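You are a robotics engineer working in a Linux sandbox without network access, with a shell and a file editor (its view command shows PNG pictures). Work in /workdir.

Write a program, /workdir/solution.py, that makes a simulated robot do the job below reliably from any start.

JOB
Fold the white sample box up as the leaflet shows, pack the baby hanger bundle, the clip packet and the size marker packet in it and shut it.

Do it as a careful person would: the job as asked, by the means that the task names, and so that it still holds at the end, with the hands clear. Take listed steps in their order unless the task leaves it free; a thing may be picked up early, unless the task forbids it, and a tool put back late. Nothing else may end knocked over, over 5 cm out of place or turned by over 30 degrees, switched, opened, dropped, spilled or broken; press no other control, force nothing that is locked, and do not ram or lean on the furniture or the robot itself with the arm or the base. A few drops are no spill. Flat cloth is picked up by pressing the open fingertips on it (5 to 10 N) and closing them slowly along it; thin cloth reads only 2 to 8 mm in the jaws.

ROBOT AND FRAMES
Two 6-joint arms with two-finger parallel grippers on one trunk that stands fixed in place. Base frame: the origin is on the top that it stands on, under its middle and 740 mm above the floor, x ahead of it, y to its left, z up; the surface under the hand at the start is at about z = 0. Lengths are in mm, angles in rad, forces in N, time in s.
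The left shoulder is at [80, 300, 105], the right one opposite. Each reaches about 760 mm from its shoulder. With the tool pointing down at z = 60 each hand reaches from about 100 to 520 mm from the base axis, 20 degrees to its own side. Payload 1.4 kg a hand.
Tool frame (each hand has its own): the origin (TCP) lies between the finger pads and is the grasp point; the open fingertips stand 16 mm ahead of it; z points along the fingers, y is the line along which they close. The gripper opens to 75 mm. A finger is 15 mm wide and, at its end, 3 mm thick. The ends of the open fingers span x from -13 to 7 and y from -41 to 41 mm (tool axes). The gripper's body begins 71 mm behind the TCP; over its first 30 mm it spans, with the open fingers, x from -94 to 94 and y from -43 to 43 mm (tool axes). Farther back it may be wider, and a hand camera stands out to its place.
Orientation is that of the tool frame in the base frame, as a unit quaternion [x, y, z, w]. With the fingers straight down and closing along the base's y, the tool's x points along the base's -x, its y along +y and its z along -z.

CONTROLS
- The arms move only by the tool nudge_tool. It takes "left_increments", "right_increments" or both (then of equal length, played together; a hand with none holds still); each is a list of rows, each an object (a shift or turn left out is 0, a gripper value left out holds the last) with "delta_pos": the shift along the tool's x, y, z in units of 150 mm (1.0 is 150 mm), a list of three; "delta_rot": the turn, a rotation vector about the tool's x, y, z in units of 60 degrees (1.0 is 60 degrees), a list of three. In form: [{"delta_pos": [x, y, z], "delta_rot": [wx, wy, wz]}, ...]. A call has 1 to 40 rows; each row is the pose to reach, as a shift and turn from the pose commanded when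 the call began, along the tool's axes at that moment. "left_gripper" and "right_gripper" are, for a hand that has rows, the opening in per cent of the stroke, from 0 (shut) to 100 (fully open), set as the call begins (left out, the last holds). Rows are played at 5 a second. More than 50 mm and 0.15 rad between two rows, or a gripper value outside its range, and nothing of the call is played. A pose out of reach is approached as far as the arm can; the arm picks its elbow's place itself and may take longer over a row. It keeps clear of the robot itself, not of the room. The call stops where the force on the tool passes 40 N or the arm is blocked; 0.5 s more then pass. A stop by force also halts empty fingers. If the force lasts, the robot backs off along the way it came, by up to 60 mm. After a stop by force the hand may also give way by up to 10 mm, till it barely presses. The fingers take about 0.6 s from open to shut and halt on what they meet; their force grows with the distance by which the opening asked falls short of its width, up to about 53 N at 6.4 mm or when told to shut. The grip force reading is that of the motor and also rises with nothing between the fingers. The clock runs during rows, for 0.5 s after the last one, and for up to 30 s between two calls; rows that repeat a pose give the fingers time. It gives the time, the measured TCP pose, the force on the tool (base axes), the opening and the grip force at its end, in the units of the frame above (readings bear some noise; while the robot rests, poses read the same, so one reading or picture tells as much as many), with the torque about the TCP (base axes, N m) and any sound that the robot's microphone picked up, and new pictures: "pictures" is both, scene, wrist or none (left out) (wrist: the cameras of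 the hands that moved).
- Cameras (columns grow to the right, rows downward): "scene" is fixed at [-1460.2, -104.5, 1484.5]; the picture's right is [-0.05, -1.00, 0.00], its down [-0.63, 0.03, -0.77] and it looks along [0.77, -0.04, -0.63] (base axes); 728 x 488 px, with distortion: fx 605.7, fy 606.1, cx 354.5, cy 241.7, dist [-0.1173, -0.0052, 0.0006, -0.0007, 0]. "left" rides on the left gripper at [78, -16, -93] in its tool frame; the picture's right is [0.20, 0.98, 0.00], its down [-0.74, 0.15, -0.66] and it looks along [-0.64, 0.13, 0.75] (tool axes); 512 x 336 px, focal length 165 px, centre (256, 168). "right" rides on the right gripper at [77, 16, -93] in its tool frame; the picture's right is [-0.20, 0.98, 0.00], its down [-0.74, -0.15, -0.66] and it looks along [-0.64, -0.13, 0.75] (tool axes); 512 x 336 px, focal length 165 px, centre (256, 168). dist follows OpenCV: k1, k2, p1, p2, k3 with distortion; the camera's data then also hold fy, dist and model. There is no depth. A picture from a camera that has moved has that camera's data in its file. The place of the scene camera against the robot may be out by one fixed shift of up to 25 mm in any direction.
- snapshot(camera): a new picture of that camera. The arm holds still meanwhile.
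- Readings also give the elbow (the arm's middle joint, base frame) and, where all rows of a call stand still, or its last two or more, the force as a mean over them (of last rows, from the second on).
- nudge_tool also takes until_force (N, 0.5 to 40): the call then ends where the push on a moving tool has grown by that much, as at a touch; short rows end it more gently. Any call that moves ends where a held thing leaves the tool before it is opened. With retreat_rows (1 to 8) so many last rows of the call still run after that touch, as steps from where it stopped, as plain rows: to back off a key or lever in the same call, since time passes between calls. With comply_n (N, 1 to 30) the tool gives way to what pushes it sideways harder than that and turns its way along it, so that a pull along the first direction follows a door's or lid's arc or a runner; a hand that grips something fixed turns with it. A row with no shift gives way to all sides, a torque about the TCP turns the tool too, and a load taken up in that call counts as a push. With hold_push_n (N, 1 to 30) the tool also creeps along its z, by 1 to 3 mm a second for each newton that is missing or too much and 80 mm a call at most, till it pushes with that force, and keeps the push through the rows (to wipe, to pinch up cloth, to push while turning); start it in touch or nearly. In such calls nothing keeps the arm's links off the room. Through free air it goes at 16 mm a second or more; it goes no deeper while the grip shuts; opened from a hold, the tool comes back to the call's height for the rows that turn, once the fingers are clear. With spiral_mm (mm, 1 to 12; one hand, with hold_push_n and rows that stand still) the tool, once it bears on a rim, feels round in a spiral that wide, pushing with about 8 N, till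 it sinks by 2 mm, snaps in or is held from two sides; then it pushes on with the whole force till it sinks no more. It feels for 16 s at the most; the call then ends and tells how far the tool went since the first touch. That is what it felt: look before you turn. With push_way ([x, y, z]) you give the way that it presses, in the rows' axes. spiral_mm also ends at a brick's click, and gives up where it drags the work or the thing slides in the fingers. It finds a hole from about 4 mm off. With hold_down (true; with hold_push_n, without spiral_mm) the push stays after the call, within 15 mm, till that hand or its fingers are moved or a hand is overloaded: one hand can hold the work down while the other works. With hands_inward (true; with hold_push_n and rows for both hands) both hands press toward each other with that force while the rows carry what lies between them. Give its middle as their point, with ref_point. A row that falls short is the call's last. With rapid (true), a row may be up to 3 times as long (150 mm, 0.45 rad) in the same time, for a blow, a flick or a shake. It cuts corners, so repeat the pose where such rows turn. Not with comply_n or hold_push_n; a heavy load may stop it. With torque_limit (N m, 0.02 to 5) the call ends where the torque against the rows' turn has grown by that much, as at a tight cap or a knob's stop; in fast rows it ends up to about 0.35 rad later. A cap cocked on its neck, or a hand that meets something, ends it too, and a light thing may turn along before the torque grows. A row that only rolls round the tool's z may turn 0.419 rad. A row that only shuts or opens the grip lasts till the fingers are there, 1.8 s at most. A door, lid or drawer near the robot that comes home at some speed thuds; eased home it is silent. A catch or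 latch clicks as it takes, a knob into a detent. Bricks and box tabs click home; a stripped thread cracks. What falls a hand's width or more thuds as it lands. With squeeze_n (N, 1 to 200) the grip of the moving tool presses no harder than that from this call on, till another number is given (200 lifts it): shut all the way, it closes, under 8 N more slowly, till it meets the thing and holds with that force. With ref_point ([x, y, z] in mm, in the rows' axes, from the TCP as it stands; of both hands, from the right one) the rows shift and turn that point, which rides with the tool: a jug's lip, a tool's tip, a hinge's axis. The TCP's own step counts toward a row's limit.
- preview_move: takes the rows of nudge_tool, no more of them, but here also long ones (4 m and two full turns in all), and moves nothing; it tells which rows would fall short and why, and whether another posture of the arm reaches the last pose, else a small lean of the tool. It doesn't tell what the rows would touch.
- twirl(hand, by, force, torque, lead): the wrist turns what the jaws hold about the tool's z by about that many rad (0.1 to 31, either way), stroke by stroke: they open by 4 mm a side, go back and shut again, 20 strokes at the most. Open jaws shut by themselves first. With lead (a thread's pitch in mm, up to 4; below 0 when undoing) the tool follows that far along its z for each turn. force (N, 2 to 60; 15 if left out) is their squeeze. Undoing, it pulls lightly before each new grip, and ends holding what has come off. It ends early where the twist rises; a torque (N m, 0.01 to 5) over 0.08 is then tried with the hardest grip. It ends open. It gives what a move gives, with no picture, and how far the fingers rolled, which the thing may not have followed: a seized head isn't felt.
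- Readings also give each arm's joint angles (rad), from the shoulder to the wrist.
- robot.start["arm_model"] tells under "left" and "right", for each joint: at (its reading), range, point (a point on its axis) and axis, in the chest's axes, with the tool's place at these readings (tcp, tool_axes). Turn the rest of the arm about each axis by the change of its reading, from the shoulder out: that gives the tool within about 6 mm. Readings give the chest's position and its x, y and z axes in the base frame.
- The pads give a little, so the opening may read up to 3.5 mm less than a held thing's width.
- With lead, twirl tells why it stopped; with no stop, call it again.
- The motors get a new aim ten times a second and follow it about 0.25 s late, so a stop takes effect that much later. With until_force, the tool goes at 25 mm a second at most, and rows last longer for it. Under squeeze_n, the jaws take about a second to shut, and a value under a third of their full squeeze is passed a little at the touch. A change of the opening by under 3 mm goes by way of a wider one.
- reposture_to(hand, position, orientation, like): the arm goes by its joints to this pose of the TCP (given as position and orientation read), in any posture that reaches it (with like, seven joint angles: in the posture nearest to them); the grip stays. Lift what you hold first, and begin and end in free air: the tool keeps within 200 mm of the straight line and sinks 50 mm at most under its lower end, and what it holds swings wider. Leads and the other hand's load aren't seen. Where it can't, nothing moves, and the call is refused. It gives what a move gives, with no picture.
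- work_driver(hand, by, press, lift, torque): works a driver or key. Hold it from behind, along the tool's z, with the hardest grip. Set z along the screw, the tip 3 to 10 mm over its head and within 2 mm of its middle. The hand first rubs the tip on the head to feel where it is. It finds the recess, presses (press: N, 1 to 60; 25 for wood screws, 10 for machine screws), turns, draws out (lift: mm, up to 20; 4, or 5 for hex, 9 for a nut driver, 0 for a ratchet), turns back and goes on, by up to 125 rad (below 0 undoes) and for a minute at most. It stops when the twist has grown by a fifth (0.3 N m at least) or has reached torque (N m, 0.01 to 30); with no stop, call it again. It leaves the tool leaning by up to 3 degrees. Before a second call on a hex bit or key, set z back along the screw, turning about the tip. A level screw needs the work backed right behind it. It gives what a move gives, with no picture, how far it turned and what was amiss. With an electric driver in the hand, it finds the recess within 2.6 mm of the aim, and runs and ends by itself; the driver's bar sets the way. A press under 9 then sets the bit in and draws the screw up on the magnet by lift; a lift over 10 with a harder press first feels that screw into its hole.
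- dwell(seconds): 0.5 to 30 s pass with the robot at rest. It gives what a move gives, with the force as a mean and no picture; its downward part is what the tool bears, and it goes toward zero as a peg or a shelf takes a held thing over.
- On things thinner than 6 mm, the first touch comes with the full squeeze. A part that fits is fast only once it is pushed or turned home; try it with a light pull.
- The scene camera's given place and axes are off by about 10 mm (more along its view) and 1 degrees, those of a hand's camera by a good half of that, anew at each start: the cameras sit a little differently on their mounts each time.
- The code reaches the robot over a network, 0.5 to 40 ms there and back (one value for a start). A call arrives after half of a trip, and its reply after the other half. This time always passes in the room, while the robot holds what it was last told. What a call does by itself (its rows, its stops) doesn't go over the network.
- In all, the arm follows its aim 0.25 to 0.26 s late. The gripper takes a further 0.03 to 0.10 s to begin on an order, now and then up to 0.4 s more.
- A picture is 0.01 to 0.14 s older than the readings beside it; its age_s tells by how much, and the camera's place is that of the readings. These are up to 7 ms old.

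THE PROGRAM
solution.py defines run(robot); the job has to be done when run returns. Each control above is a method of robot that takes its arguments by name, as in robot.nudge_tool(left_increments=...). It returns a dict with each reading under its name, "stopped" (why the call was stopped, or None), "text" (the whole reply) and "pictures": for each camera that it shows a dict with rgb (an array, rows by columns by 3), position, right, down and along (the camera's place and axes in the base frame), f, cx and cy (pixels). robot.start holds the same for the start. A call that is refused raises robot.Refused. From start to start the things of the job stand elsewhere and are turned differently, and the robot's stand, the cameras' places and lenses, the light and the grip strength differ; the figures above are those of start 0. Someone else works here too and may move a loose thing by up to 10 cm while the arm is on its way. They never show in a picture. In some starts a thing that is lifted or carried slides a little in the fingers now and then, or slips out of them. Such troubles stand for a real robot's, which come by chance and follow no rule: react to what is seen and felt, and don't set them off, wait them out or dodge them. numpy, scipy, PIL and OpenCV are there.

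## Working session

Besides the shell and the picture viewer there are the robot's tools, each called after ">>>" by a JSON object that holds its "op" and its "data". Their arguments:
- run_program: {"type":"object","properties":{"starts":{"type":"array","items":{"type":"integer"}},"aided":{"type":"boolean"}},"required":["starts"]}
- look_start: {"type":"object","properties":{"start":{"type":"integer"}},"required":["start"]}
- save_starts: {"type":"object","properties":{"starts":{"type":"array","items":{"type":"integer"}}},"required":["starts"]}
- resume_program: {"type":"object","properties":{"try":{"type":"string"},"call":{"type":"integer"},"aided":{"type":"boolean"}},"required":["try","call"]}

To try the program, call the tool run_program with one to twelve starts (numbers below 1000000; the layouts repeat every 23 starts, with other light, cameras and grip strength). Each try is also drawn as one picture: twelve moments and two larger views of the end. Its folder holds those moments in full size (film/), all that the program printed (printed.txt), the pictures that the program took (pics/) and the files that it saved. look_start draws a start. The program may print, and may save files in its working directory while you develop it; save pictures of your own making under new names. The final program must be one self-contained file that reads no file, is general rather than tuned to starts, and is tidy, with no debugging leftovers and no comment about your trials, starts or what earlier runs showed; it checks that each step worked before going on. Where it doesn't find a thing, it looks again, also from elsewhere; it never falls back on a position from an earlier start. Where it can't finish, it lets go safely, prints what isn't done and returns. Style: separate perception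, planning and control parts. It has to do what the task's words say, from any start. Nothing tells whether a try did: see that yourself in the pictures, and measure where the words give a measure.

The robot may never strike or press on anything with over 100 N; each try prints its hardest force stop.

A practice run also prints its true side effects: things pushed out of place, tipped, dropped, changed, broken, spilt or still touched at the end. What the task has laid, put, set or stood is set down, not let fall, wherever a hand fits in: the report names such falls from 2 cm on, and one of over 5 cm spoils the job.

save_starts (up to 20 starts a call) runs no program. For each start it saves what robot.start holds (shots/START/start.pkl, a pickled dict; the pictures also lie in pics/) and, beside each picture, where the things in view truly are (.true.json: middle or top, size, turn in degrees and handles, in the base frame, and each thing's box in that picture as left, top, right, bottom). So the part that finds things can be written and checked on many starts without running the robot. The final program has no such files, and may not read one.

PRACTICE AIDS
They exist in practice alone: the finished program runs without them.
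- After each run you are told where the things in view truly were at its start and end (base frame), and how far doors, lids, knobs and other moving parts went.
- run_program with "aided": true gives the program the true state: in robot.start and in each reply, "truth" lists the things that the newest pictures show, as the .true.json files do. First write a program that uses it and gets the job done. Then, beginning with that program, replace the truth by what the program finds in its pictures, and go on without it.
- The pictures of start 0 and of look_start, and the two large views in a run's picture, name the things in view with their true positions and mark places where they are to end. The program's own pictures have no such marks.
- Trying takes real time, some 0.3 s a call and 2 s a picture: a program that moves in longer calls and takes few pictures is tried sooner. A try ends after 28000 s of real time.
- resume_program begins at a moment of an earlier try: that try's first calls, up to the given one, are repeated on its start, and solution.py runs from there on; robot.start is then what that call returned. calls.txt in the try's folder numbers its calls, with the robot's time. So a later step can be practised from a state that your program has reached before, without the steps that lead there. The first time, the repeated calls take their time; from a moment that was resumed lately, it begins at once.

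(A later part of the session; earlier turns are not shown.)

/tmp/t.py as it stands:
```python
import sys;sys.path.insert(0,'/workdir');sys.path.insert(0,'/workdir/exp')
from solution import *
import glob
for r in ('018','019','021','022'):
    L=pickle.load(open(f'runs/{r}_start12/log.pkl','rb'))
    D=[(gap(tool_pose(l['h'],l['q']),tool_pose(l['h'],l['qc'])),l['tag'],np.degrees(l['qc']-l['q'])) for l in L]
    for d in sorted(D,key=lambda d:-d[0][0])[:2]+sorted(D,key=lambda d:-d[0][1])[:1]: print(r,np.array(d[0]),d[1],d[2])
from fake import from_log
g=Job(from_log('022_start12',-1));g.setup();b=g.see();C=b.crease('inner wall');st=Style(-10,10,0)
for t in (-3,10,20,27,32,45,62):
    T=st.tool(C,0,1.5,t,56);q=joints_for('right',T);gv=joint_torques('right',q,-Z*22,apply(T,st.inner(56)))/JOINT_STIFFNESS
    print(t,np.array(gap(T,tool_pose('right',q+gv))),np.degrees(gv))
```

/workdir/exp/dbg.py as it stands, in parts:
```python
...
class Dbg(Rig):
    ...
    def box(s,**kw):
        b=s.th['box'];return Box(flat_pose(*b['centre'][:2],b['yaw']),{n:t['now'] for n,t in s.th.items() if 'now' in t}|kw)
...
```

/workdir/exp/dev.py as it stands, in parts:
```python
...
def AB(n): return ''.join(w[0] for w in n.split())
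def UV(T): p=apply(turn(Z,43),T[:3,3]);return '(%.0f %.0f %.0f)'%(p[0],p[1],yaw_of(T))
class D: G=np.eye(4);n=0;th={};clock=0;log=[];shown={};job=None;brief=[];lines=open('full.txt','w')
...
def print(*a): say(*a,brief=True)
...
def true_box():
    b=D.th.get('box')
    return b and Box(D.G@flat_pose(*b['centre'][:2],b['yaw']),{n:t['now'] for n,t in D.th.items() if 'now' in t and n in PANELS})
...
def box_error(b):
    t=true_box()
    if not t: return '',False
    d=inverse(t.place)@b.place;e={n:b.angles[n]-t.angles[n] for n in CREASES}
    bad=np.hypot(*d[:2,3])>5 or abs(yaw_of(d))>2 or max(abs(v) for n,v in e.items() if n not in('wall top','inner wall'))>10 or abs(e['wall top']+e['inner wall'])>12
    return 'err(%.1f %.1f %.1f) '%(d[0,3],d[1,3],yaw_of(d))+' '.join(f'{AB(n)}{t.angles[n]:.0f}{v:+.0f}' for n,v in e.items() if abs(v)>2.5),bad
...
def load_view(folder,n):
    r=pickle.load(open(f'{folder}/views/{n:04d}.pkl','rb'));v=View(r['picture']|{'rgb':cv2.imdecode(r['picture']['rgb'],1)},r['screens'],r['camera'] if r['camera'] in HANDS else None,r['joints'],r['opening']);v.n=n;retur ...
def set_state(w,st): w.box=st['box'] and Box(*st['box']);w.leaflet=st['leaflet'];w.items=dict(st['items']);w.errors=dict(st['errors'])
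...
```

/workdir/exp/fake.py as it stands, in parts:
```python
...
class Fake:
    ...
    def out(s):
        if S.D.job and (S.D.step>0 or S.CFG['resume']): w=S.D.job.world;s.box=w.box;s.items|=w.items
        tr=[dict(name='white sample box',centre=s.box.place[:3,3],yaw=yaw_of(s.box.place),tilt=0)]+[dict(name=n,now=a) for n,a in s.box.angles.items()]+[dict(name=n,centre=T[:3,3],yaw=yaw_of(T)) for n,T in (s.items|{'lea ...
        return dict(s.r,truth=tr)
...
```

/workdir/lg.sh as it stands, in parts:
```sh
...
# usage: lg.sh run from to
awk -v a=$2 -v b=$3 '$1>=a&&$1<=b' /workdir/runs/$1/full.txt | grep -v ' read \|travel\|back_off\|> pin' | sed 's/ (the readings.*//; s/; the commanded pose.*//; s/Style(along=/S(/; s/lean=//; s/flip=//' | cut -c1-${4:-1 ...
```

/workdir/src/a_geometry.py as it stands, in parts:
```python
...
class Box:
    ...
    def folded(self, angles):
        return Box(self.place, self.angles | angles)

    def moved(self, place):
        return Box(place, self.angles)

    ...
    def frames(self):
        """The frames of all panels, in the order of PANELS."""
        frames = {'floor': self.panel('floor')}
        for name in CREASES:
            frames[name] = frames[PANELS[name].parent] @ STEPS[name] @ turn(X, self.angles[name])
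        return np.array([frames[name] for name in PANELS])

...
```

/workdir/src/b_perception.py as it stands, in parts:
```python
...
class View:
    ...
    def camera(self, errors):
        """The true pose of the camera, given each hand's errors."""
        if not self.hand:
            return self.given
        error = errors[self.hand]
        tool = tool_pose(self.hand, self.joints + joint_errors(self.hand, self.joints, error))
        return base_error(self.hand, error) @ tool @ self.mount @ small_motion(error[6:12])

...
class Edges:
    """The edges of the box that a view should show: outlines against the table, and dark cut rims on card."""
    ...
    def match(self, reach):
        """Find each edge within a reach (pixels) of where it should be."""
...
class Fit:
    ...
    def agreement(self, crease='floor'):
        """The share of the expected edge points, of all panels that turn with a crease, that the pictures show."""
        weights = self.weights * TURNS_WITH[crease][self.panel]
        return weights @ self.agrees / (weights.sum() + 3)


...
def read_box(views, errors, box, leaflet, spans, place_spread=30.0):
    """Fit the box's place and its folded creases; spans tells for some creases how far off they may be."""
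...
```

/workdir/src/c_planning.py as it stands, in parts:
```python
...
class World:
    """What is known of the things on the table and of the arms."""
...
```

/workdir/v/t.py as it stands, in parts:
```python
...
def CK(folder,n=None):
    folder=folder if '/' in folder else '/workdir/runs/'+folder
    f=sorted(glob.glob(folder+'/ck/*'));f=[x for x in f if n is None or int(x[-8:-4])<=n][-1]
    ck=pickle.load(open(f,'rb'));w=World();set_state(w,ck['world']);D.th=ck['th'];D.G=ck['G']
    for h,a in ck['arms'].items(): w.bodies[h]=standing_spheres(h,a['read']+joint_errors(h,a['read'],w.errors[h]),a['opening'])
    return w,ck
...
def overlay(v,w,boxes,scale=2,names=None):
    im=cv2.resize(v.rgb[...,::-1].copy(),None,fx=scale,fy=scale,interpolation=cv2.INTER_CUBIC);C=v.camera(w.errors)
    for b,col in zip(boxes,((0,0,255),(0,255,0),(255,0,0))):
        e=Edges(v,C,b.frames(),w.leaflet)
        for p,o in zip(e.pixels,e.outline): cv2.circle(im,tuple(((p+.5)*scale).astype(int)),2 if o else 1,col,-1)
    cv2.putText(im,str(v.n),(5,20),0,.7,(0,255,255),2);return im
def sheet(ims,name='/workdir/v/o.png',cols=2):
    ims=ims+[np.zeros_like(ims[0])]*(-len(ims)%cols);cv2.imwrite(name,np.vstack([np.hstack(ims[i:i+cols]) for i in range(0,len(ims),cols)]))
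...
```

```bash
cd /workdir && for s in 2 5 8 20; do echo "--- $s"; grep -h 'stroke\|roll_up:21\(46\|50\|54\)\|BAD\|trying' runs/059_start$s/full.txt | grep -v '^[0-9]* *File\|self\.' | sed 's/r:roll_up://; s/ (the readings.*//' | cut -c1-110; done
```

```text
--- 2
74  > stroke left side
82   2146 tip[-139 -2 1] e[0 -2 -1]0d F[-1 -3 19] g60.8 
83   2150 tip[-136 -2 14] e[0 -2 -1]1d F[-1 -2 18] g54.4  ls=27
84   2154 tip[-135 -2 15] e[0 -2 -1]1d F[-3 -1 19] g54.4  ls=29
93   2146 tip[-139 -2 2] e[-2 -2 0]1d F[-2 -2 19] g57.6 (491 -68 74)
94   2150 tip[-134 -2 14] e[0 -2 -1]1d F[-3 -3 19] g53.7  ls=38
95   2154 tip[-128 -2 21] e[1 -2 -2]1d F[-1 0 23] g53.0  ls=59
96   2154 tip[-122 -2 25] e[2 -2 -2]1d F[-3 1 20] g52.4  ls=72
105  > stroke left side
112   2146 tip[-127 1 2] e[0 1 -1]0d F[-1 -1 20] g38.6 (491 -68 74) ls=51
113   2154 tip[-117 1 6] e[12 1 -4]3d F[1 -3 19] g19.6  ls=88
114   2154 tip[-108 1 3] e[10 1 -7]4d F[1 0 24] g2.1  ls=125
124  > stroke right side
132   2146 tip[139 -2 2] e[1 -1 0]1d F[2 -3 20] g62.6 (490 -67 75)
133   2150 tip[130 -2 12] e[-5 -1 -3]2d F[0 -1 18] g46.6  rs=2
134   2154 tip[123 -2 10] e[-6 -1 -4]2d F[0 -1 18] g32.4 (490 -65 75)
144   2146 tip[110 -2 3] e[3 -1 1]2d F[0 -1 18] g57.4 
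145   2150 tip[91 -2 7] e[-10 0 -8]2d F[-1 -2 14] g20.4 (477 -35 77) rs=2
154  > stroke right side
162   2146 tip[139 -4 2] e[1 -2 0]1d F[1 -2 20] g62.2 (477 -35 77)
163   2150 tip[137 -3 15] e[0 -2 -1]1d F[3 -3 18] g54.3 (477 -37 76) rs=28
164   2154 tip[136 -3 15] e[0 -2 0]1d F[2 -2 19] g54.0  rs=30
173   2146 tip[141 -1 2] e[1 -1 0]1d F[2 -3 19] g57.3 (477 -37 76)
174   2150 tip[136 -2 14] e[-1 -1 -1]1d F[2 -2 20] g53.7  rs=39
175   2154 tip[130 -2 21] e[-2 -1 -2]1d F[0 1 23] g53.2  rs=59
176   2154 tip[124 -1 24] e[-3 0 -2]1d F[1 2 22] g52.4  rs=73
185  > stroke right side
192   2146 tip[126 -2 3] e[0 0 0]1d F[0 0 20] g36.5  rs=56
193   2154 tip[116 -1 6] e[-12 1 -4]3d F[-1 -3 20] g16.5  rs=93
194   2154 tip[108 -1 3] e[-8 1 -6]3d F[-1 -1 25] g2.3  ls=68 rs=126
222 BAD look err(-1.7 0.1 -0.2) lbe-13+13 rs70+3 rfe0-3
240 BAD look err(-0.0 0.6 -0.3) lbe-13+13
253  > stroke inner wall
261   2146 tip[16 -184 2] e[2 0 0]1d F[1 -3 21] g56.1 
262   2150 tip[14 -169 9] e[1 9 -6]2d F[0 -1 19] g37.7 (483 -83 48)
271   2146 tip[18 -180 1] e[1 -3 -1]1d F[1 -4 19] g62.9  wt=1
272   2150 tip[16 -172 13] e[-1 2 -3]1d F[0 -3 19] g58.1  wt=13 iw=17
273   2154 tip[16 -172 14] e[-1 4 -3]1d F[2 -2 19] g58.0  iw=18
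282   2146 tip[18 -182 2] e[1 -2 0]1d F[0 -3 19] g59.1 
283   2150 tip[16 -173 12] e[0 4 -3]1d F[0 -2 20] g58.1  wt=10 iw=24
284   2154 tip[14 -171 21] e[0 5 -3]1d F[1 -2 14] g52.0 (483 -83 48) iw=43
285   2154 tip[13 -165 23] e[0 4 -3]1d F[0 3 18] g52.1  wt=6 iw=59
294  > stroke inner wall
301   2146 tip[16 -175 3] e[0 -2 0]1d F[0 -2 20] g46.2  iw=40
302   2154 tip[15 -170 8] e[0 9 -3]2d F[0 -1 22] g39.8 (484 -82 47) wt=3 iw=61
303   2154 tip[14 -164 14] e[-1 8 -2]2d F[0 1 18] g36.7  iw=83
304   2154 tip[11 -146 10] e[-3 9 -9]1d F[-1 3 15] g23.2 (495 -76 45) wt=5 iw=122
308 trying again, as a move was stopped in row 3 (right hand): the force on the tool passed its limit at 40 N
343 BAD look err(0.3 1.8 -0.3) rfe40-40
358 BAD look err(-0.2 -0.2 -0.8) iw77+3 rfe76+16
372 BAD look err(-0.0 -1.3 -0.8) iw77+3 lbe-13-7 rfe76+20
387 BAD look err(1.9 1.9 -0.3) rfe76+23
407 BAD look err(-0.6 0.6 -0.4) fw17+3 rfe76+25
427 BAD look err(-0.6 1.4 -0.3) wt0+7 iw69-7 ls85+3 rfe76+20 rbe-15-5
454 BAD look err(-0.2 0.5 -0.6) fw52-3 wt2+23 iw78-19 lfe85-4 rfe85+14
541 trying again, as a move fell short
566 BAD look err(-1.4 -0.5 -0.9) wt81+8 iw98-9 rbe76+16
580 BAD look err(0.5 1.4 -0.2) wt79+10 iw100-10 lfe90-7 rbe76+16
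595 BAD look err(1.0 1.2 0.2) wt79+10 iw100-10 lfe90-10 rbe76+19
624 trying again, as the box is not where it was
631 BAD look err(-0.9 1.3 -0.0) fw90-3 wt79+10 iw100-11 lfe90-10 rbe76+18
644 BAD look err(-2.4 0.9 -0.1) wt79+10 iw100-11 lfe90-10 rbe76+18
644  > stroke right lid wing
651   2146 tip[129 253 2] e[1 -1 0]1d F[3 -2 18] g56.3 (700 -79 50)
652   2150 tip[126 253 13] e[1 0 -1]1d F[4 -1 17] g49.3  rlw=30
653   2154 tip[128 254 14] e[0 0 -1]1d F[4 -2 16] g46.0 (700 -80 50)
662   2146 tip[133 252 2] e[-1 -1 0]1d F[1 -2 16] g49.5 (701 -81 51)
663   2150 tip[128 252 12] e[-3 0 -2]2d F[3 -1 19] g46.1  rlw=39
664   2154 tip[122 253 17] e[-4 0 -2]2d F[0 0 22] g45.4  rlw=59
665   2154 tip[118 253 21] e[-4 0 -2]1d F[-1 0 23] g45.1  rlw=72
674 BAD look err(-3.8 2.0 -0.9) wt79+10 iw100-11 lfe90-10 rbe76+18
674  > stroke right lid wing
683   2146 tip[122 254 3] e[3 0 0]0d F[1 -1 18] g31.9  rlw=55
684   2154 tip[111 255 5] e[-10 1 -4]3d F[0 -2 19] g13.1  rlw=94
685   2154 tip[102 257 2] e[-5 1 -5]3d F[3 1 24] g3.0 (699 -81 50) rlw=124
711 BAD look err(-3.8 0.6 -0.5) fw90-10 wt79+10 iw100-11 lfe90-19 lbe85-3
727 BAD look err(-2.4 1.4 -0.5) fw90-7 wt79+10 iw100-11 lfe90-19 lbe85-3
727  > stroke left lid wing
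735   2146 tip[-132 256 1] e[-1 0 -1]1d F[-2 -3 18] g51.8 
736   2150 tip[-118 256 8] e[8 0 -6]3d F[1 -1 19] g26.2 (704 -103 49) llw=2
745   2146 tip[-130 255 2] e[-2 0 0]1d F[-3 -3 19] g55.3 
746   2150 tip[-126 255 13] e[-1 0 -1]0d F[-2 -2 22] g49.6  llw=32
747   2154 tip[-128 255 13] e[-1 0 -2]1d F[-2 0 22] g46.7 
756   2146 tip[-130 254 2] e[-2 -1 0]1d F[-2 -3 19] g52.3 (702 -104 49)
757   2150 tip[-127 254 12] e[-2 -1 -2]0d F[-3 0 23] g46.0  llw=41
758   2154 tip[-121 253 18] e[0 -2 -2]1d F[-4 2 19] g45.1  llw=61
759   2154 tip[-116 253 21] e[0 -2 -2]1d F[-4 2 20] g44.2  llw=74
768 BAD look err(-2.7 0.7 -0.6) wt79+10 iw100-11 lfe90-19
768  > stroke left lid wing
775   2146 tip[-119 255 2] e[-1 0 -1]1d F[1 -3 20] g27.3  llw=59
776   2154 tip[-108 256 4] e[10 -1 -4]3d F[2 0 24] g6.3 (703 -103 49) llw=100
777   2154 tip[-102 253 3] e[5 -2 -3]2d F[-7 1 18] g4.1 (702 -104 49) llw=120
787 BAD look err(-3.1 -0.0 -0.2) wt79+10 iw100-11 llw68+3 lfe90-12
803 BAD look err(-3.4 0.5 -0.6) fw90-10 wt79+10 iw100-11 lfe90-18 lbe84-6 rlw89+3
816 BAD look err(-0.2 1.9 0.2) fw90-10 wt79+10 iw100-11 lfe90-18
816  > stroke tuck
824   2146 tip[-29 348 2] e[0 1 0]0d F[3 3 18] g51.5 (601 -48 30)
825   2150 tip[-29 343 12] e[1 -1 -2]1d F[-1 3 18] g43.5  t=7
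826   2154 tip[-29 337 9] e[1 -5 -4]1d F[-1 1 16] g28.6 (600 -47 30)
837   2146 tip[-25 289 3] e[0 3 0]2d F[2 0 19] g50.7  t=6
838   2150 tip[-24 271 7] e[1 -10 -7]3d F[0 -2 15] g17.5 (540 -34 30)
847 BAD look err(-1.0 0.2 -0.3) fw90-11 wt79+10 iw100-11 lfe90-18
847  > stroke tuck
855   2146 tip[-28 347 2] e[0 1 0]1d F[2 3 20] g54.0 (541 -34 30)
856   2150 tip[-26 345 13] e[0 1 -1]1d F[2 2 20] g46.3 (542 -35 30) t=34
857   2154 tip[-27 344 14] e[0 1 0]1d F[-1 2 23] g46.4  t=36
866   2146 tip[-27 347 2] e[1 0 0]1d F[1 1 20] g50.9 (543 -34 30)
867   2150 tip[-26 344 13] e[1 0 -1]1d F[1 2 20] g45.2  t=43
868   2154 tip[-26 338 18] e[1 -2 -1]1d F[0 0 23] g44.3  t=64
869   2154 tip[-27 333 21] e[1 -2 -2]1d F[-2 2 21] g43.8  t=77
878 BAD look err(-1.5 -0.5 -0.0) wt79+10 iw100-11 lfe90-18
878  > stroke tuck
887   2146 tip[-27 333 3] e[2 -1 0]1d F[1 1 18] g28.5  t=63
888   2154 tip[-28 322 5] e[1 -13 -3]4d F[2 -1 19] g8.4  t=102
889   2154 tip[-27 320 3] e[2 -5 -3]2d F[1 4 23] g3.1  t=123
899 BAD look err(-0.8 -1.4 -0.3) fw90-7 wt79+10 iw100-11 lfe90-18
912 BAD look err(-0.6 1.4 0.1) fw90-3 wt79+9 iw100-11 lfe90-18
--- 5
74  > stroke left side
82   2146 tip[-139 -1 2] e[-2 -1 0]0d F[-2 -2 19] g60.2 (562 -132 40)
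83   2150 tip[-132 -2 13] e[3 -2 -3]2d F[-2 1 20] g47.2 (562 -131 40) ls=3
84   2154 tip[-125 -4 10] e[5 -2 -3]1d F[0 3 19] g32.8 (563 -133 39)
95   2146 tip[-103 -3 3] e[-4 -2 1]2d F[0 -3 18] g55.5 (559 -171 38)
96   2150 tip[-86 -4 9] e[7 -2 -7]2d F[0 1 17] g24.1 (559 -172 38) ls=3
111  > stroke left side
123   2146 tip[-138 -1 -1] e[0 -2 -1]1d F[-1 1 18] g61.8 (559 -174 38)
124   2150 tip[-136 -3 14] e[1 -3 -1]2d F[-2 1 22] g54.3 (559 -171 38) ls=35
125   2154 tip[-136 -3 15] e[1 -3 -1]2d F[0 0 23] g54.1  ls=37
138   2146 tip[-137 0 -1] e[2 -1 -1]1d F[-3 -4 20] g55.5 (559 -172 38)
139   2150 tip[-133 -1 13] e[3 -1 -2]2d F[-1 2 22] g50.3  ls=50
140   2154 tip[-127 -2 20] e[3 -2 -1]2d F[-4 4 20] g49.1  ls=70
141   2154 tip[-121 -2 23] e[4 -2 -1]2d F[-3 2 21] g48.5  ls=84
150  > stroke right side
158   2146 tip[139 -2 2] e[0 -2 0]1d F[0 0 19] g61.6 
159   2150 tip[137 -1 15] e[0 0 0]0d F[-2 2 1] g56.9  rs=4
168   2146 tip[139 -2 2] e[1 -4 0]1d F[3 -3 21] g58.9 (559 -170 38)
169   2150 tip[136 -1 14] e[0 -4 -1]3d F[3 -3 20] g54.8 (559 -171 38) rs=29
170   2154 tip[135 -1 15] e[-1 -4 -1]3d F[4 -1 21] g54.8  rs=31
181   2146 tip[141 -1 2] e[3 -3 0]1d F[3 -2 22] g60.2 (559 -170 38)
182   2150 tip[134 0 14] e[0 -2 -1]3d F[3 -3 19] g53.4 (559 -169 38) rs=39
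183   2154 tip[127 2 20] e[-1 0 -2]2d F[3 -2 23] g53.1  rs=59
184   2154 tip[122 2 24] e[-1 -1 -2]2d F[2 0 22] g52.1  rs=72
193  > stroke right side
202   2146 tip[125 1 3] e[-1 1 0]1d F[2 -3 18] g35.1  rs=56
203   2154 tip[114 1 6] e[-12 2 -3]3d F[-1 -3 19] g15.6  rs=93
204   2154 tip[107 1 3] e[-8 2 -5]4d F[2 -1 22] g2.8 (559 -170 38) rs=124
214  > stroke left side
223   2146 tip[-127 -2 3] e[-4 2 0]1d F[-3 -2 16] g33.3  ls=55
224   2154 tip[-117 -2 6] e[8 2 -3]4d F[1 0 18] g15.1  ls=90
225   2154 tip[-110 -2 4] e[8 1 -3]6d F[-4 2 23] g5.3 (560 -173 36) ls=118
250 BAD look err(-0.5 -2.5 0.3) lfe-17+14
278  > stroke inner wall
289   2146 tip[15 -183 2] e[-4 -3 0]0d F[1 -4 20] g61.9 (504 -112 45)
290   2150 tip[14 -175 14] e[-4 2 -1]1d F[1 -3 18] g57.9  wt=12 iw=17
291   2154 tip[15 -176 15] e[-4 4 -1]1d F[0 -2 18] g58.1  iw=18
301   2146 tip[17 -184 3] e[-2 -3 1]1d F[2 -3 19] g59.0 
302   2150 tip[18 -175 14] e[-1 3 -1]1d F[1 -2 19] g58.6  wt=10 iw=22
303   2154 tip[18 -173 22] e[-2 5 -3]1d F[1 -1 14] g52.2 (500 -113 45) iw=41
304   2154 tip[16 -168 23] e[-3 3 -2]2d F[0 3 16] g51.8  wt=7 iw=56
313  > stroke inner wall
320   2146 tip[24 -181 4] e[-6 -5 1]2d F[-1 -4 20] g49.7 (502 -113 46) iw=31
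321   2154 tip[23 -175 10] e[-6 6 -2]1d F[-1 -2 18] g46.9  iw=50
322   2154 tip[23 -169 17] e[-7 7 -1]1d F[-2 -1 13] g44.2  wt=5 iw=68
323   2154 tip[23 -160 21] e[-6 5 -2]2d F[-1 2 15] g38.1 (506 -112 46) wt=4 iw=93
340 trying again, as a move fell short
476 BAD look err(-1.2 -1.7 0.5) wt12+13 ls87+3 lfe85-4
512 trying again, as a move fell short
521 trying again, as a move fell short
530 trying again, as a move fell short
--- 8
74  > stroke right side
82   2146 tip[139 -34 1] e[0 -6 -1]1d F[2 -2 19] g61.9 
83   2150 tip[133 -33 14] e[-3 -4 -2]2d F[3 0 20] g58.7  rs=28
84   2154 tip[129 -31 12] e[-8 -4 -5]3d F[1 -1 18] g44.0 (466 -84 28) rs=7
96   2146 tip[97 -32 2] e[-1 -4 0]1d F[2 -2 19] g54.0 (485 -49 33)
97   2150 tip[79 -29 7] e[-13 0 -9]4d F[0 0 16] g20.6 (485 -47 33) rs=6
106  > stroke right side
114   2146 tip[139 1 1] e[1 -2 -1]0d F[1 -1 20] g60.2 (486 -46 33)
115   2150 tip[136 2 14] e[-2 -1 -2]1d F[2 -1 20] g54.0 (485 -48 33) rs=32
116   2154 tip[135 2 14] e[-2 0 -2]2d F[2 0 20] g54.0  rs=34
125   2146 tip[140 2 1] e[0 -2 -1]0d F[1 -1 20] g55.3 (485 -47 33)
126   2150 tip[134 3 13] e[-3 0 -2]1d F[2 -2 20] g53.3  rs=41
127   2154 tip[126 6 19] e[-5 2 -3]2d F[0 -1 21] g52.4  rs=61
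128   2154 tip[120 8 18] e[-6 5 -7]3d F[-4 2 24] g52.1  rs=74
137  > stroke right side
144   2146 tip[125 2 2] e[0 1 -1]1d F[4 0 20] g36.0  rs=56
145   2154 tip[113 4 5] e[-13 2 -5]3d F[0 0 19] g16.8 (486 -45 33) rs=93
146   2154 tip[106 6 2] e[-11 4 -6]3d F[-1 -2 20] g2.6  rs=126
169  > stroke left side
177   2146 tip[-138 -2 1] e[-2 -2 -1]1d F[-2 -1 17] g59.9 (500 -86 47)
178   2150 tip[-131 -3 12] e[5 -2 -3]1d F[-1 3 18] g47.7 (499 -84 47) ls=8
179   2154 tip[-125 -2 10] e[6 -2 -4]2d F[-1 3 17] g34.8 (500 -84 47)
190   2146 tip[-97 -2 3] e[-4 -3 0]2d F[0 -3 17] g58.4 (503 -130 45)
191   2150 tip[-78 -1 7] e[9 -3 -8]3d F[-1 3 13] g20.8 (504 -132 45) ls=6
200  > stroke left side
212   2146 tip[-137 -2 -2] e[0 -1 -1]1d F[-2 0 18] g60.8 (504 -132 45)
213   2150 tip[-134 -2 14] e[2 -1 -2]1d F[-2 0 24] g55.3 (504 -130 45) ls=39
214   2154 tip[-134 -2 14] e[2 -1 -2]1d F[-1 1 24] g53.6  ls=41
227   2146 tip[-136 -2 -2] e[2 -1 -1]1d F[-2 -2 18] g54.5 (504 -130 45)
228   2150 tip[-131 -2 12] e[4 -1 -3]2d F[0 2 22] g49.1  ls=53
229   2154 tip[-125 -2 19] e[4 -1 -2]2d F[-2 3 21] g47.7  ls=74
230   2154 tip[-119 -1 21] e[4 -1 -2]2d F[-1 3 22] g47.0  ls=87
254 BAD look err(-0.6 -0.7 0.6) lfe-14+12 lbe-14+14
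269 BAD look err(0.3 -0.8 -0.0) lbe-14+14
269  > stroke inner wall
279   2146 tip[-1 -184 0] e[-2 -1 -2]1d F[0 -1 20] g58.1 (511 -136 46)
280   2150 tip[-1 -166 9] e[-2 10 -6]2d F[-2 -1 17] g37.0 (514 -136 46)
291   2146 tip[-1 -180 0] e[-2 -5 -2]1d F[0 -4 19] g64.8 (519 -136 46) wt=1
292   2150 tip[3 -164 8] e[-1 7 -7]2d F[-2 0 15] g36.4 (519 -136 45)
304   2146 tip[3 -177 1] e[-1 -6 -1]1d F[0 -4 21] g71.1 
305   2150 tip[4 -165 13] e[0 3 -2]1d F[-1 -1 18] g56.8 
306   2154 tip[3 -141 2] e[-1 19 -21]5d F[0 1 10] g0.0 (526 -137 45)
315  > stroke inner wall
326   2146 tip[3 -182 0] e[-1 1 -2]1d F[1 -4 20] g59.9 (526 -137 45)
327   2150 tip[4 -174 13] e[0 6 -2]2d F[-2 -3 16] g59.0  wt=12 iw=16
328   2154 tip[5 -174 14] e[0 9 -3]2d F[-1 -1 17] g58.9  iw=18
337   2146 tip[3 -184 1] e[-1 -1 -1]1d F[0 -5 21] g57.5 
338   2150 tip[5 -175 13] e[0 5 -2]2d F[-1 -3 15] g57.1  wt=11 iw=20
339   2154 tip[5 -170 21] e[1 7 -2]2d F[-1 -2 11] g51.8  iw=39
340   2154 tip[5 -165 22] e[0 6 -3]2d F[-2 6 16] g51.7  wt=8 iw=56
362  > stroke inner wall
371   2146 tip[18 -179 2] e[0 -5 -1]2d F[-1 -1 17] g49.5  iw=31
372   2154 tip[17 -174 9] e[-1 6 -3]2d F[-1 -3 19] g47.1  iw=48
373   2154 tip[16 -168 16] e[-2 7 -2]2d F[1 -2 16] g46.4  wt=4 iw=66
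374   2154 tip[13 -161 18] e[-4 8 -5]2d F[-2 6 21] g45.4  iw=86
383  > stroke inner wall
390   2146 tip[18 -169 1] e[0 -1 -2]1d F[0 -3 20] g31.8  iw=58
391   2154 tip[16 -153 2] e[-1 17 -6]4d F[1 1 21] g6.7 (479 -93 48) wt=7 iw=95
392   2154 tip[15 -148 2] e[-2 8 -3]2d F[0 1 18] g2.3 (481 -93 48) wt=17 iw=109
409 trying again, as a move fell short
420 trying again, as a move fell short
429 trying again, as a move fell short
436 trying again, as a move fell short
441 BAD look err(0.7 0.3 0.7) wt6-6 iw61+8 ls85-23 lfe-14-4 lbe-14+4
443 trying again, as a move fell short
--- 20
74  > stroke right side
82   2146 tip[140 -4 2] e[1 -3 0]1d F[4 -1 20] g57.5 
83   2150 tip[124 -2 10] e[-11 -2 -6]3d F[0 -1 19] g34.1 (464 -85 41)
93   2146 tip[137 -8 2] e[0 -8 0]2d F[3 -2 21] g61.8 (464 -83 41)
94   2150 tip[129 -6 12] e[-6 -6 -4]2d F[1 -1 17] g44.6 (464 -85 41) rs=7
95   2154 tip[120 -6 9] e[-8 -6 -4]2d F[1 -1 19] g28.2 (464 -83 41)
107   2146 tip[80 -8 3] e[-1 -6 0]1d F[0 -1 19] g51.9 (471 -28 43) rs=5
108   2150 tip[63 -6 7] e[-11 -5 -8]3d F[0 -2 18] g21.4 (472 -26 43)
117  > stroke right side
125   2146 tip[139 -2 2] e[0 -2 0]1d F[1 -1 19] g58.3 (473 -26 44)
126   2150 tip[134 -1 14] e[-3 -1 -2]1d F[3 -2 20] g54.4 (473 -28 44) rs=34
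127   2154 tip[133 -1 14] e[-3 -1 -1]2d F[2 -1 21] g54.4  rs=35
138   2146 tip[139 -2 2] e[0 -2 0]0d F[1 0 19] g56.0 (473 -28 44)
139   2150 tip[133 -1 14] e[-3 -1 -2]2d F[3 0 20] g53.1  rs=42
140   2154 tip[126 1 20] e[-4 0 -3]2d F[0 -2 20] g52.3  rs=62
141   2154 tip[121 3 19] e[-4 2 -7]3d F[-3 1 24] g51.8  rs=75
150  > stroke right side
157   2146 tip[128 1 3] e[3 0 0]2d F[2 0 19] g36.9  rs=52
158   2154 tip[115 2 5] e[-12 2 -4]3d F[-1 -1 21] g14.3  rs=93
159   2154 tip[107 3 2] e[-7 3 -5]4d F[6 -2 22] g6.7 (473 -25 44) rs=119
182  > stroke left side
190   2146 tip[-140 -4 2] e[-2 -2 0]1d F[-2 -3 18] g60.9 (497 -83 46)
191   2150 tip[-132 -1 12] e[4 -3 -4]1d F[-2 2 17] g43.4 (498 -81 47) ls=7
200   2146 tip[-141 -2 2] e[1 -1 0]0d F[-2 -2 17] g58.6 (497 -78 46)
201   2150 tip[-137 -2 14] e[2 -2 -1]2d F[-4 2 19] g55.0 (498 -78 46) ls=33
202   2154 tip[-136 -2 15] e[3 -2 -1]2d F[-3 3 19] g54.9  ls=34
211   2146 tip[-141 -2 2] e[-1 -2 0]1d F[-3 -3 18] g56.0 (499 -80 46)
212   2150 tip[-136 -2 14] e[1 -2 -2]2d F[-3 2 18] g53.2  ls=42
213   2154 tip[-129 -2 21] e[2 -2 -1]2d F[-3 3 20] g52.2  ls=62
214   2154 tip[-123 -2 24] e[3 -2 -2]2d F[-2 2 20] g51.6  ls=75
223  > stroke left side
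230   2146 tip[-128 -1 3] e[-3 -1 0]1d F[-2 -1 18] g34.9 (498 -81 47) ls=56
231   2154 tip[-117 -2 6] e[9 -2 -3]3d F[0 4 16] g15.4  ls=92
232   2154 tip[-108 -4 3] e[6 -2 -5]4d F[-6 3 18] g2.6 (498 -82 46) ls=123
272 BAD look err(0.4 -1.4 -0.3) rfe-14+17 rbe-14+3
285  > stroke inner wall
295   2146 tip[17 -183 2] e[1 0 -1]1d F[1 -4 22] g57.3 
296   2150 tip[15 -175 13] e[0 5 -2]2d F[1 -1 22] g56.2  wt=8 iw=19
297   2154 tip[14 -168 10] e[0 11 -6]2d F[3 3 21] g36.1 (497 -82 35) wt=-0 iw=2
310   2146 tip[18 -143 2] e[3 -4 0]1d F[1 0 21] g51.4 (538 -91 35) iw=1
311   2150 tip[17 -123 6] e[2 9 -9]2d F[1 0 18] g20.6 (540 -92 35) wt=0 iw=2
339  > stroke inner wall
349   2146 tip[18 -182 1] e[2 -1 -1]1d F[0 0 19] g59.0 (479 -85 45)
350   2150 tip[17 -174 13] e[0 4 -2]2d F[0 -1 20] g58.1  wt=10 iw=21
351   2154 tip[17 -174 14] e[1 7 -3]2d F[1 -1 20] g57.9  iw=22
362   2146 tip[19 -183 2] e[3 -2 0]1d F[2 -3 21] g58.5 (479 -85 45)
363   2150 tip[18 -174 13] e[2 4 -2]2d F[0 0 21] g57.6  wt=9 iw=27
364   2154 tip[18 -171 21] e[1 5 -3]2d F[1 -1 14] g51.9 (478 -85 45) iw=46
365   2154 tip[16 -166 22] e[0 4 -3]1d F[0 6 19] g51.7  wt=5 iw=62
374  > stroke inner wall
381   2146 tip[15 -178 3] e[0 -5 0]1d F[-1 0 18] g43.3  iw=40
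382   2154 tip[14 -173 8] e[-1 4 -2]2d F[1 -1 20] g41.8  iw=58
383   2154 tip[14 -168 15] e[-1 5 -2]2d F[0 0 17] g40.4  wt=4 iw=76
384   2154 tip[11 -161 17] e[-3 4 -4]1d F[-1 5 18] g38.6 (485 -84 45) wt=3 iw=98
444 BAD look err(0.9 -0.7 0.2) iw58+3 lfe56-56
458 BAD look err(0.7 0.7 0.6) lfe60-61
550 BAD look err(0.4 -1.6 0.3) wt7+17 iw73-3
```

```bash
cd /workdir && cat v/h.py - > v/t.py <<'E'
F='/workdir/runs/059_start12'
log=pickle.load(open(F+'/log.pkl','rb'))
r=[x for x in log if x['kind']=='read' and x['views'][-1]==108][0]
w=World();set_state(w,r['world']);D.th=r['th'];_,ck=CK('059_start12',108);D.th=r['th']
vs=[load_view(F,n) for n in r['views']];tb=true_box()
print(r['spans'],w.box.angles['left side'],UV(w.box.place),UV(tb.place),{k:v for k,v in tb.angles.items() if abs(v)>1})
f=read_box(vs,w.errors,w.box,w.leaflet,r['spans']);print(f.agreement(),box_error(f.box))
f2=read_box(vs,w.errors,w.box.moved(tb.place),w.leaflet,r['spans']);print(f2.agreement(),box_error(f2.box))
f3=read_box(vs,w.errors,tb,w.leaflet,r['spans']);print(f3.agreement(),box_error(f3.box))
cams=[v.camera(w.errors) for v in vs]
for a in range(-5,100,4):
    fr=tb.folded({'left side':a}).frames();seen=[Edges(v,c,fr,w.leaflet,'left side').match(2.5) for v,c in zip(vs,cams)]
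    print(a,[round(float(e.weights@(e.found*(1-(e.misses/5)**2)-0.3)),1) for e in seen],[round(float(e.weights.sum())) for e in seen])
sheet([overlay(v,w,[f.box,tb],1.5) for v in vs])
E
OPENBLAS_NUM_THREADS=1 python3 - < v/t.py
```

```text
{'left side': 60} 35 (454 -7 53) (460 -65 52) {'left side': 5.7}
0.5767778499495486 ('err(0.2 1.3 0.5) ls6+68', np.True_)
0.9782515958105145 ('err(0.5 1.3 0.6) ', False)
0.9748972026078465 ('err(0.5 1.2 0.6) ', False)
-5 [-4.8, -0.0, 2.9] [33, 6, 68]
-1 [3.6, 1.4, 27.1] [33, 7, 68]
3 [19.7, 4.5, 41.2] [32, 7, 68]
7 [22.3, 4.7, 45.6] [32, 7, 68]
11 [20.1, 2.0, 42.6] [33, 7, 68]
15 [11.8, -0.4, 35.9] [32, 7, 68]
19 [-5.6, -1.6, 29.8] [30, 8, 68]
23 [-6.5, -2.0, 27.6] [30, 9, 68]
27 [-7.0, -2.7, 26.8] [29, 9, 68]
31 [-7.4, -3.0, 24.4] [30, 10, 68]
35 [-7.9, -3.6, 13.1] [29, 12, 68]
39 [-7.9, -4.2, -6.7] [29, 14, 68]
43 [-7.7, -3.9, -14.5] [28, 16, 68]
47 [7.4, -4.1, -17.1] [28, 17, 68]
51 [11.0, -6.0, -16.9] [28, 20, 65]
55 [10.5, -6.9, -18.2] [28, 23, 63]
59 [-2.9, -7.2, -18.5] [26, 24, 62]
63 [-7.1, -7.2, -18.5] [27, 26, 62]
67 [-7.8, -8.3, -15.9] [29, 28, 61]
71 [-7.9, -8.0, -15.3] [33, 29, 61]
75 [-8.3, -5.3, -15.0] [34, 48, 59]
79 [-9.6, -6.0, -16.5] [38, 52, 58]
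83 [-11.4, -4.8, -16.2] [40, 54, 57]
87 [-13.5, -5.3, -15.7] [45, 52, 56]
91 [-12.9, -4.6, -6.8] [46, 54, 51]
95 [-11.5, -4.7, -14.3] [44, 53, 109]
99 [-12.2, -4.8, -10.0] [41, 55, 103]
```

View /workdir/v/o.png

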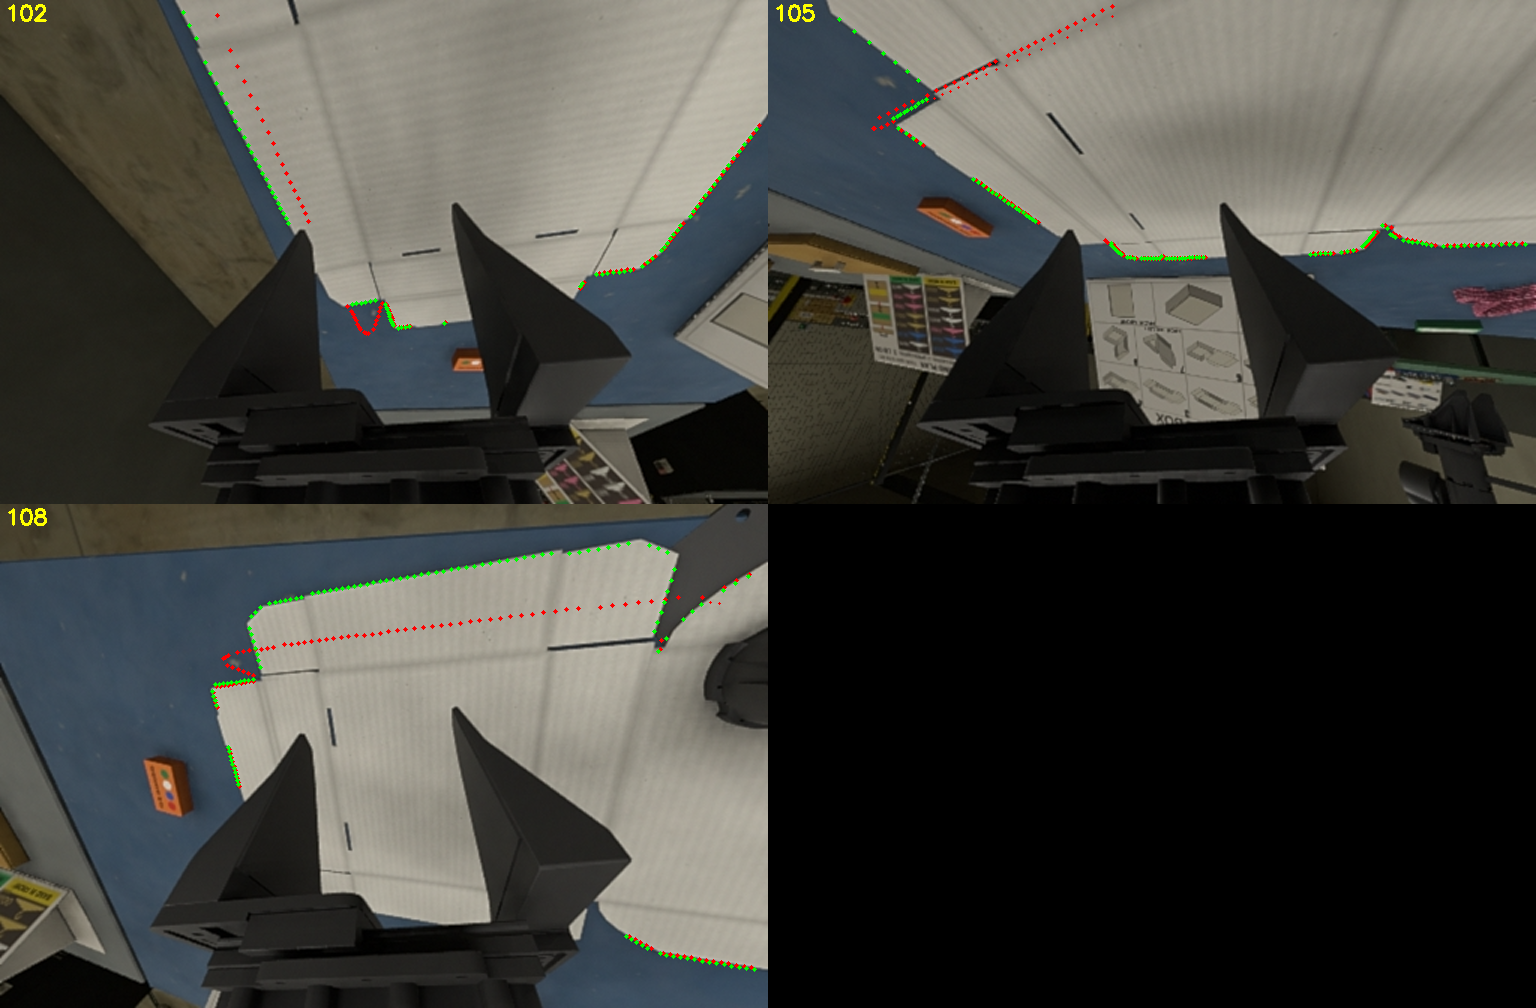

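```bash
cd /workdir && cat v/h.py - > v/t.py <<'E'
ims=[]
for run_,n in (('059_start2',343),('059_start2',358),('059_start20',444)):
    F='/workdir/runs/'+run_
    log=pickle.load(open(F+'/log.pkl','rb'))
    r=[x for x in log if x['kind']=='read' and x['views'][-1]==n][0]
    _,ck=CK(run_,n);w=World();set_state(w,r['world']);D.th=r['th']
    vs=[load_view(F,n) for n in r['views']];tb=true_box()
    print(r['spans'],{k:round(w.box.angles[k]) for k in r['spans']},{AB(k):v for k,v in tb.angles.items() if abs(v)>1},r['views'])
    f=read_box(vs,w.errors,w.box,w.leaflet,r['spans']);print(f.agreement(),box_error(f.box),{k:(round(f.doubt[k],1),round(f.agreement(k),2)) for k in r['spans']})
    tb=tb.moved(f.box.place)
    cams=[v.camera(w.errors) for v in vs];name=list(r['spans'])[-1];out=[]
    for a in range(-8,110,6):
        fr=tb.folded({name:a}).frames();seen=[Edges(v,c,fr,w.leaflet,name).match(2.5) for v,c in zip(vs,cams)]
        out.append('%d:%.0f/%.0f'%(a,sum(e.weights@(e.found*(1-(e.misses/5)**2)-0.3) for e in seen),sum(e.weights.sum() for e in seen)))
    print(*out)
    ims+=[overlay(v,w,[f.box,tb],1.5) for v in vs[-2:]]
sheet(ims)
E
OPENBLAS_NUM_THREADS=1 python3 - < v/t.py
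```

```text
{'right front ear': 60} {'right front ear': 40} {'wt': 1.3, 'iw': 77.4, 'bw': -1.2, 'ls': 86.9, 'lfe': -12.6, 'lbe': -13.0, 'rs': 87.1, 'rfe': 39.5, 'rbe': -14.9} [337, 340, 343]
0.8351018166672386 ('err(0.3 1.8 -0.3) rfe40-40', np.True_) {'right front ear': (np.float64(0.6), np.float64(0.45))}
-8:-6/42 -2:7/39 4:-3/30 10:-1/19 16:-2/16 22:0/13 28:3/12 34:6/11 40:7/11 46:3/11 52:-1/12 58:-2/14 64:-3/14 70:-4/14 76:-3/13 82:-4/13 88:-2/6 94:-1/2 100:-1/3 106:-1/4
{'right front ear': 60} {'right front ear': 84} {'wt': 1.3, 'iw': 77.2, 'bw': -2.2, 'l': 1.6, 'ls': 89.8, 'lfe': -12.5, 'lbe': -13.0, 'rs': 79.3, 'rfe': 75.8, 'rbe': -14.9} [355, 358]
0.9324421500240192 ('err(-0.2 -0.2 -0.8) iw77+3 rfe76+16', np.True_) {'right front ear': (np.float64(0.9), np.float64(0.55))}
-8:0/0 -2:0/0 4:0/0 10:0/0 16:1/1 22:0/0 28:0/0 34:0/0 40:0/0 46:-0/1 52:-1/3 58:-1/3 64:-1/4 70:-1/4 76:3/4 82:-1/4 88:-1/4 94:2/4 100:-1/4 106:-1/4
{'left front ear': 60} {'left front ear': 59} {'iw': 58.0, 'ls': 87.8, 'lfe': 55.7, 'lbe': -12.5, 'rs': 84.0, 'rfe': 82.8, 'rbe': -13.9} [441, 444]
0.7899277358584134 ('err(0.9 -0.7 0.2) iw58+3 lfe56-56', np.True_) {'left front ear': (np.float64(0.6), np.float64(0.47))}
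-8:-6/37 -2:6/33 4:-0/26 10:-1/14 16:-1/9 22:-1/7 28:-0/5 34:1/5 40:-0/4 46:0/5 52:3/5 58:3/5 64:0/3 70:-0/2 76:-0/2 82:-1/2 88:-1/2 94:-1/2 100:-1/2 106:-1/4
```

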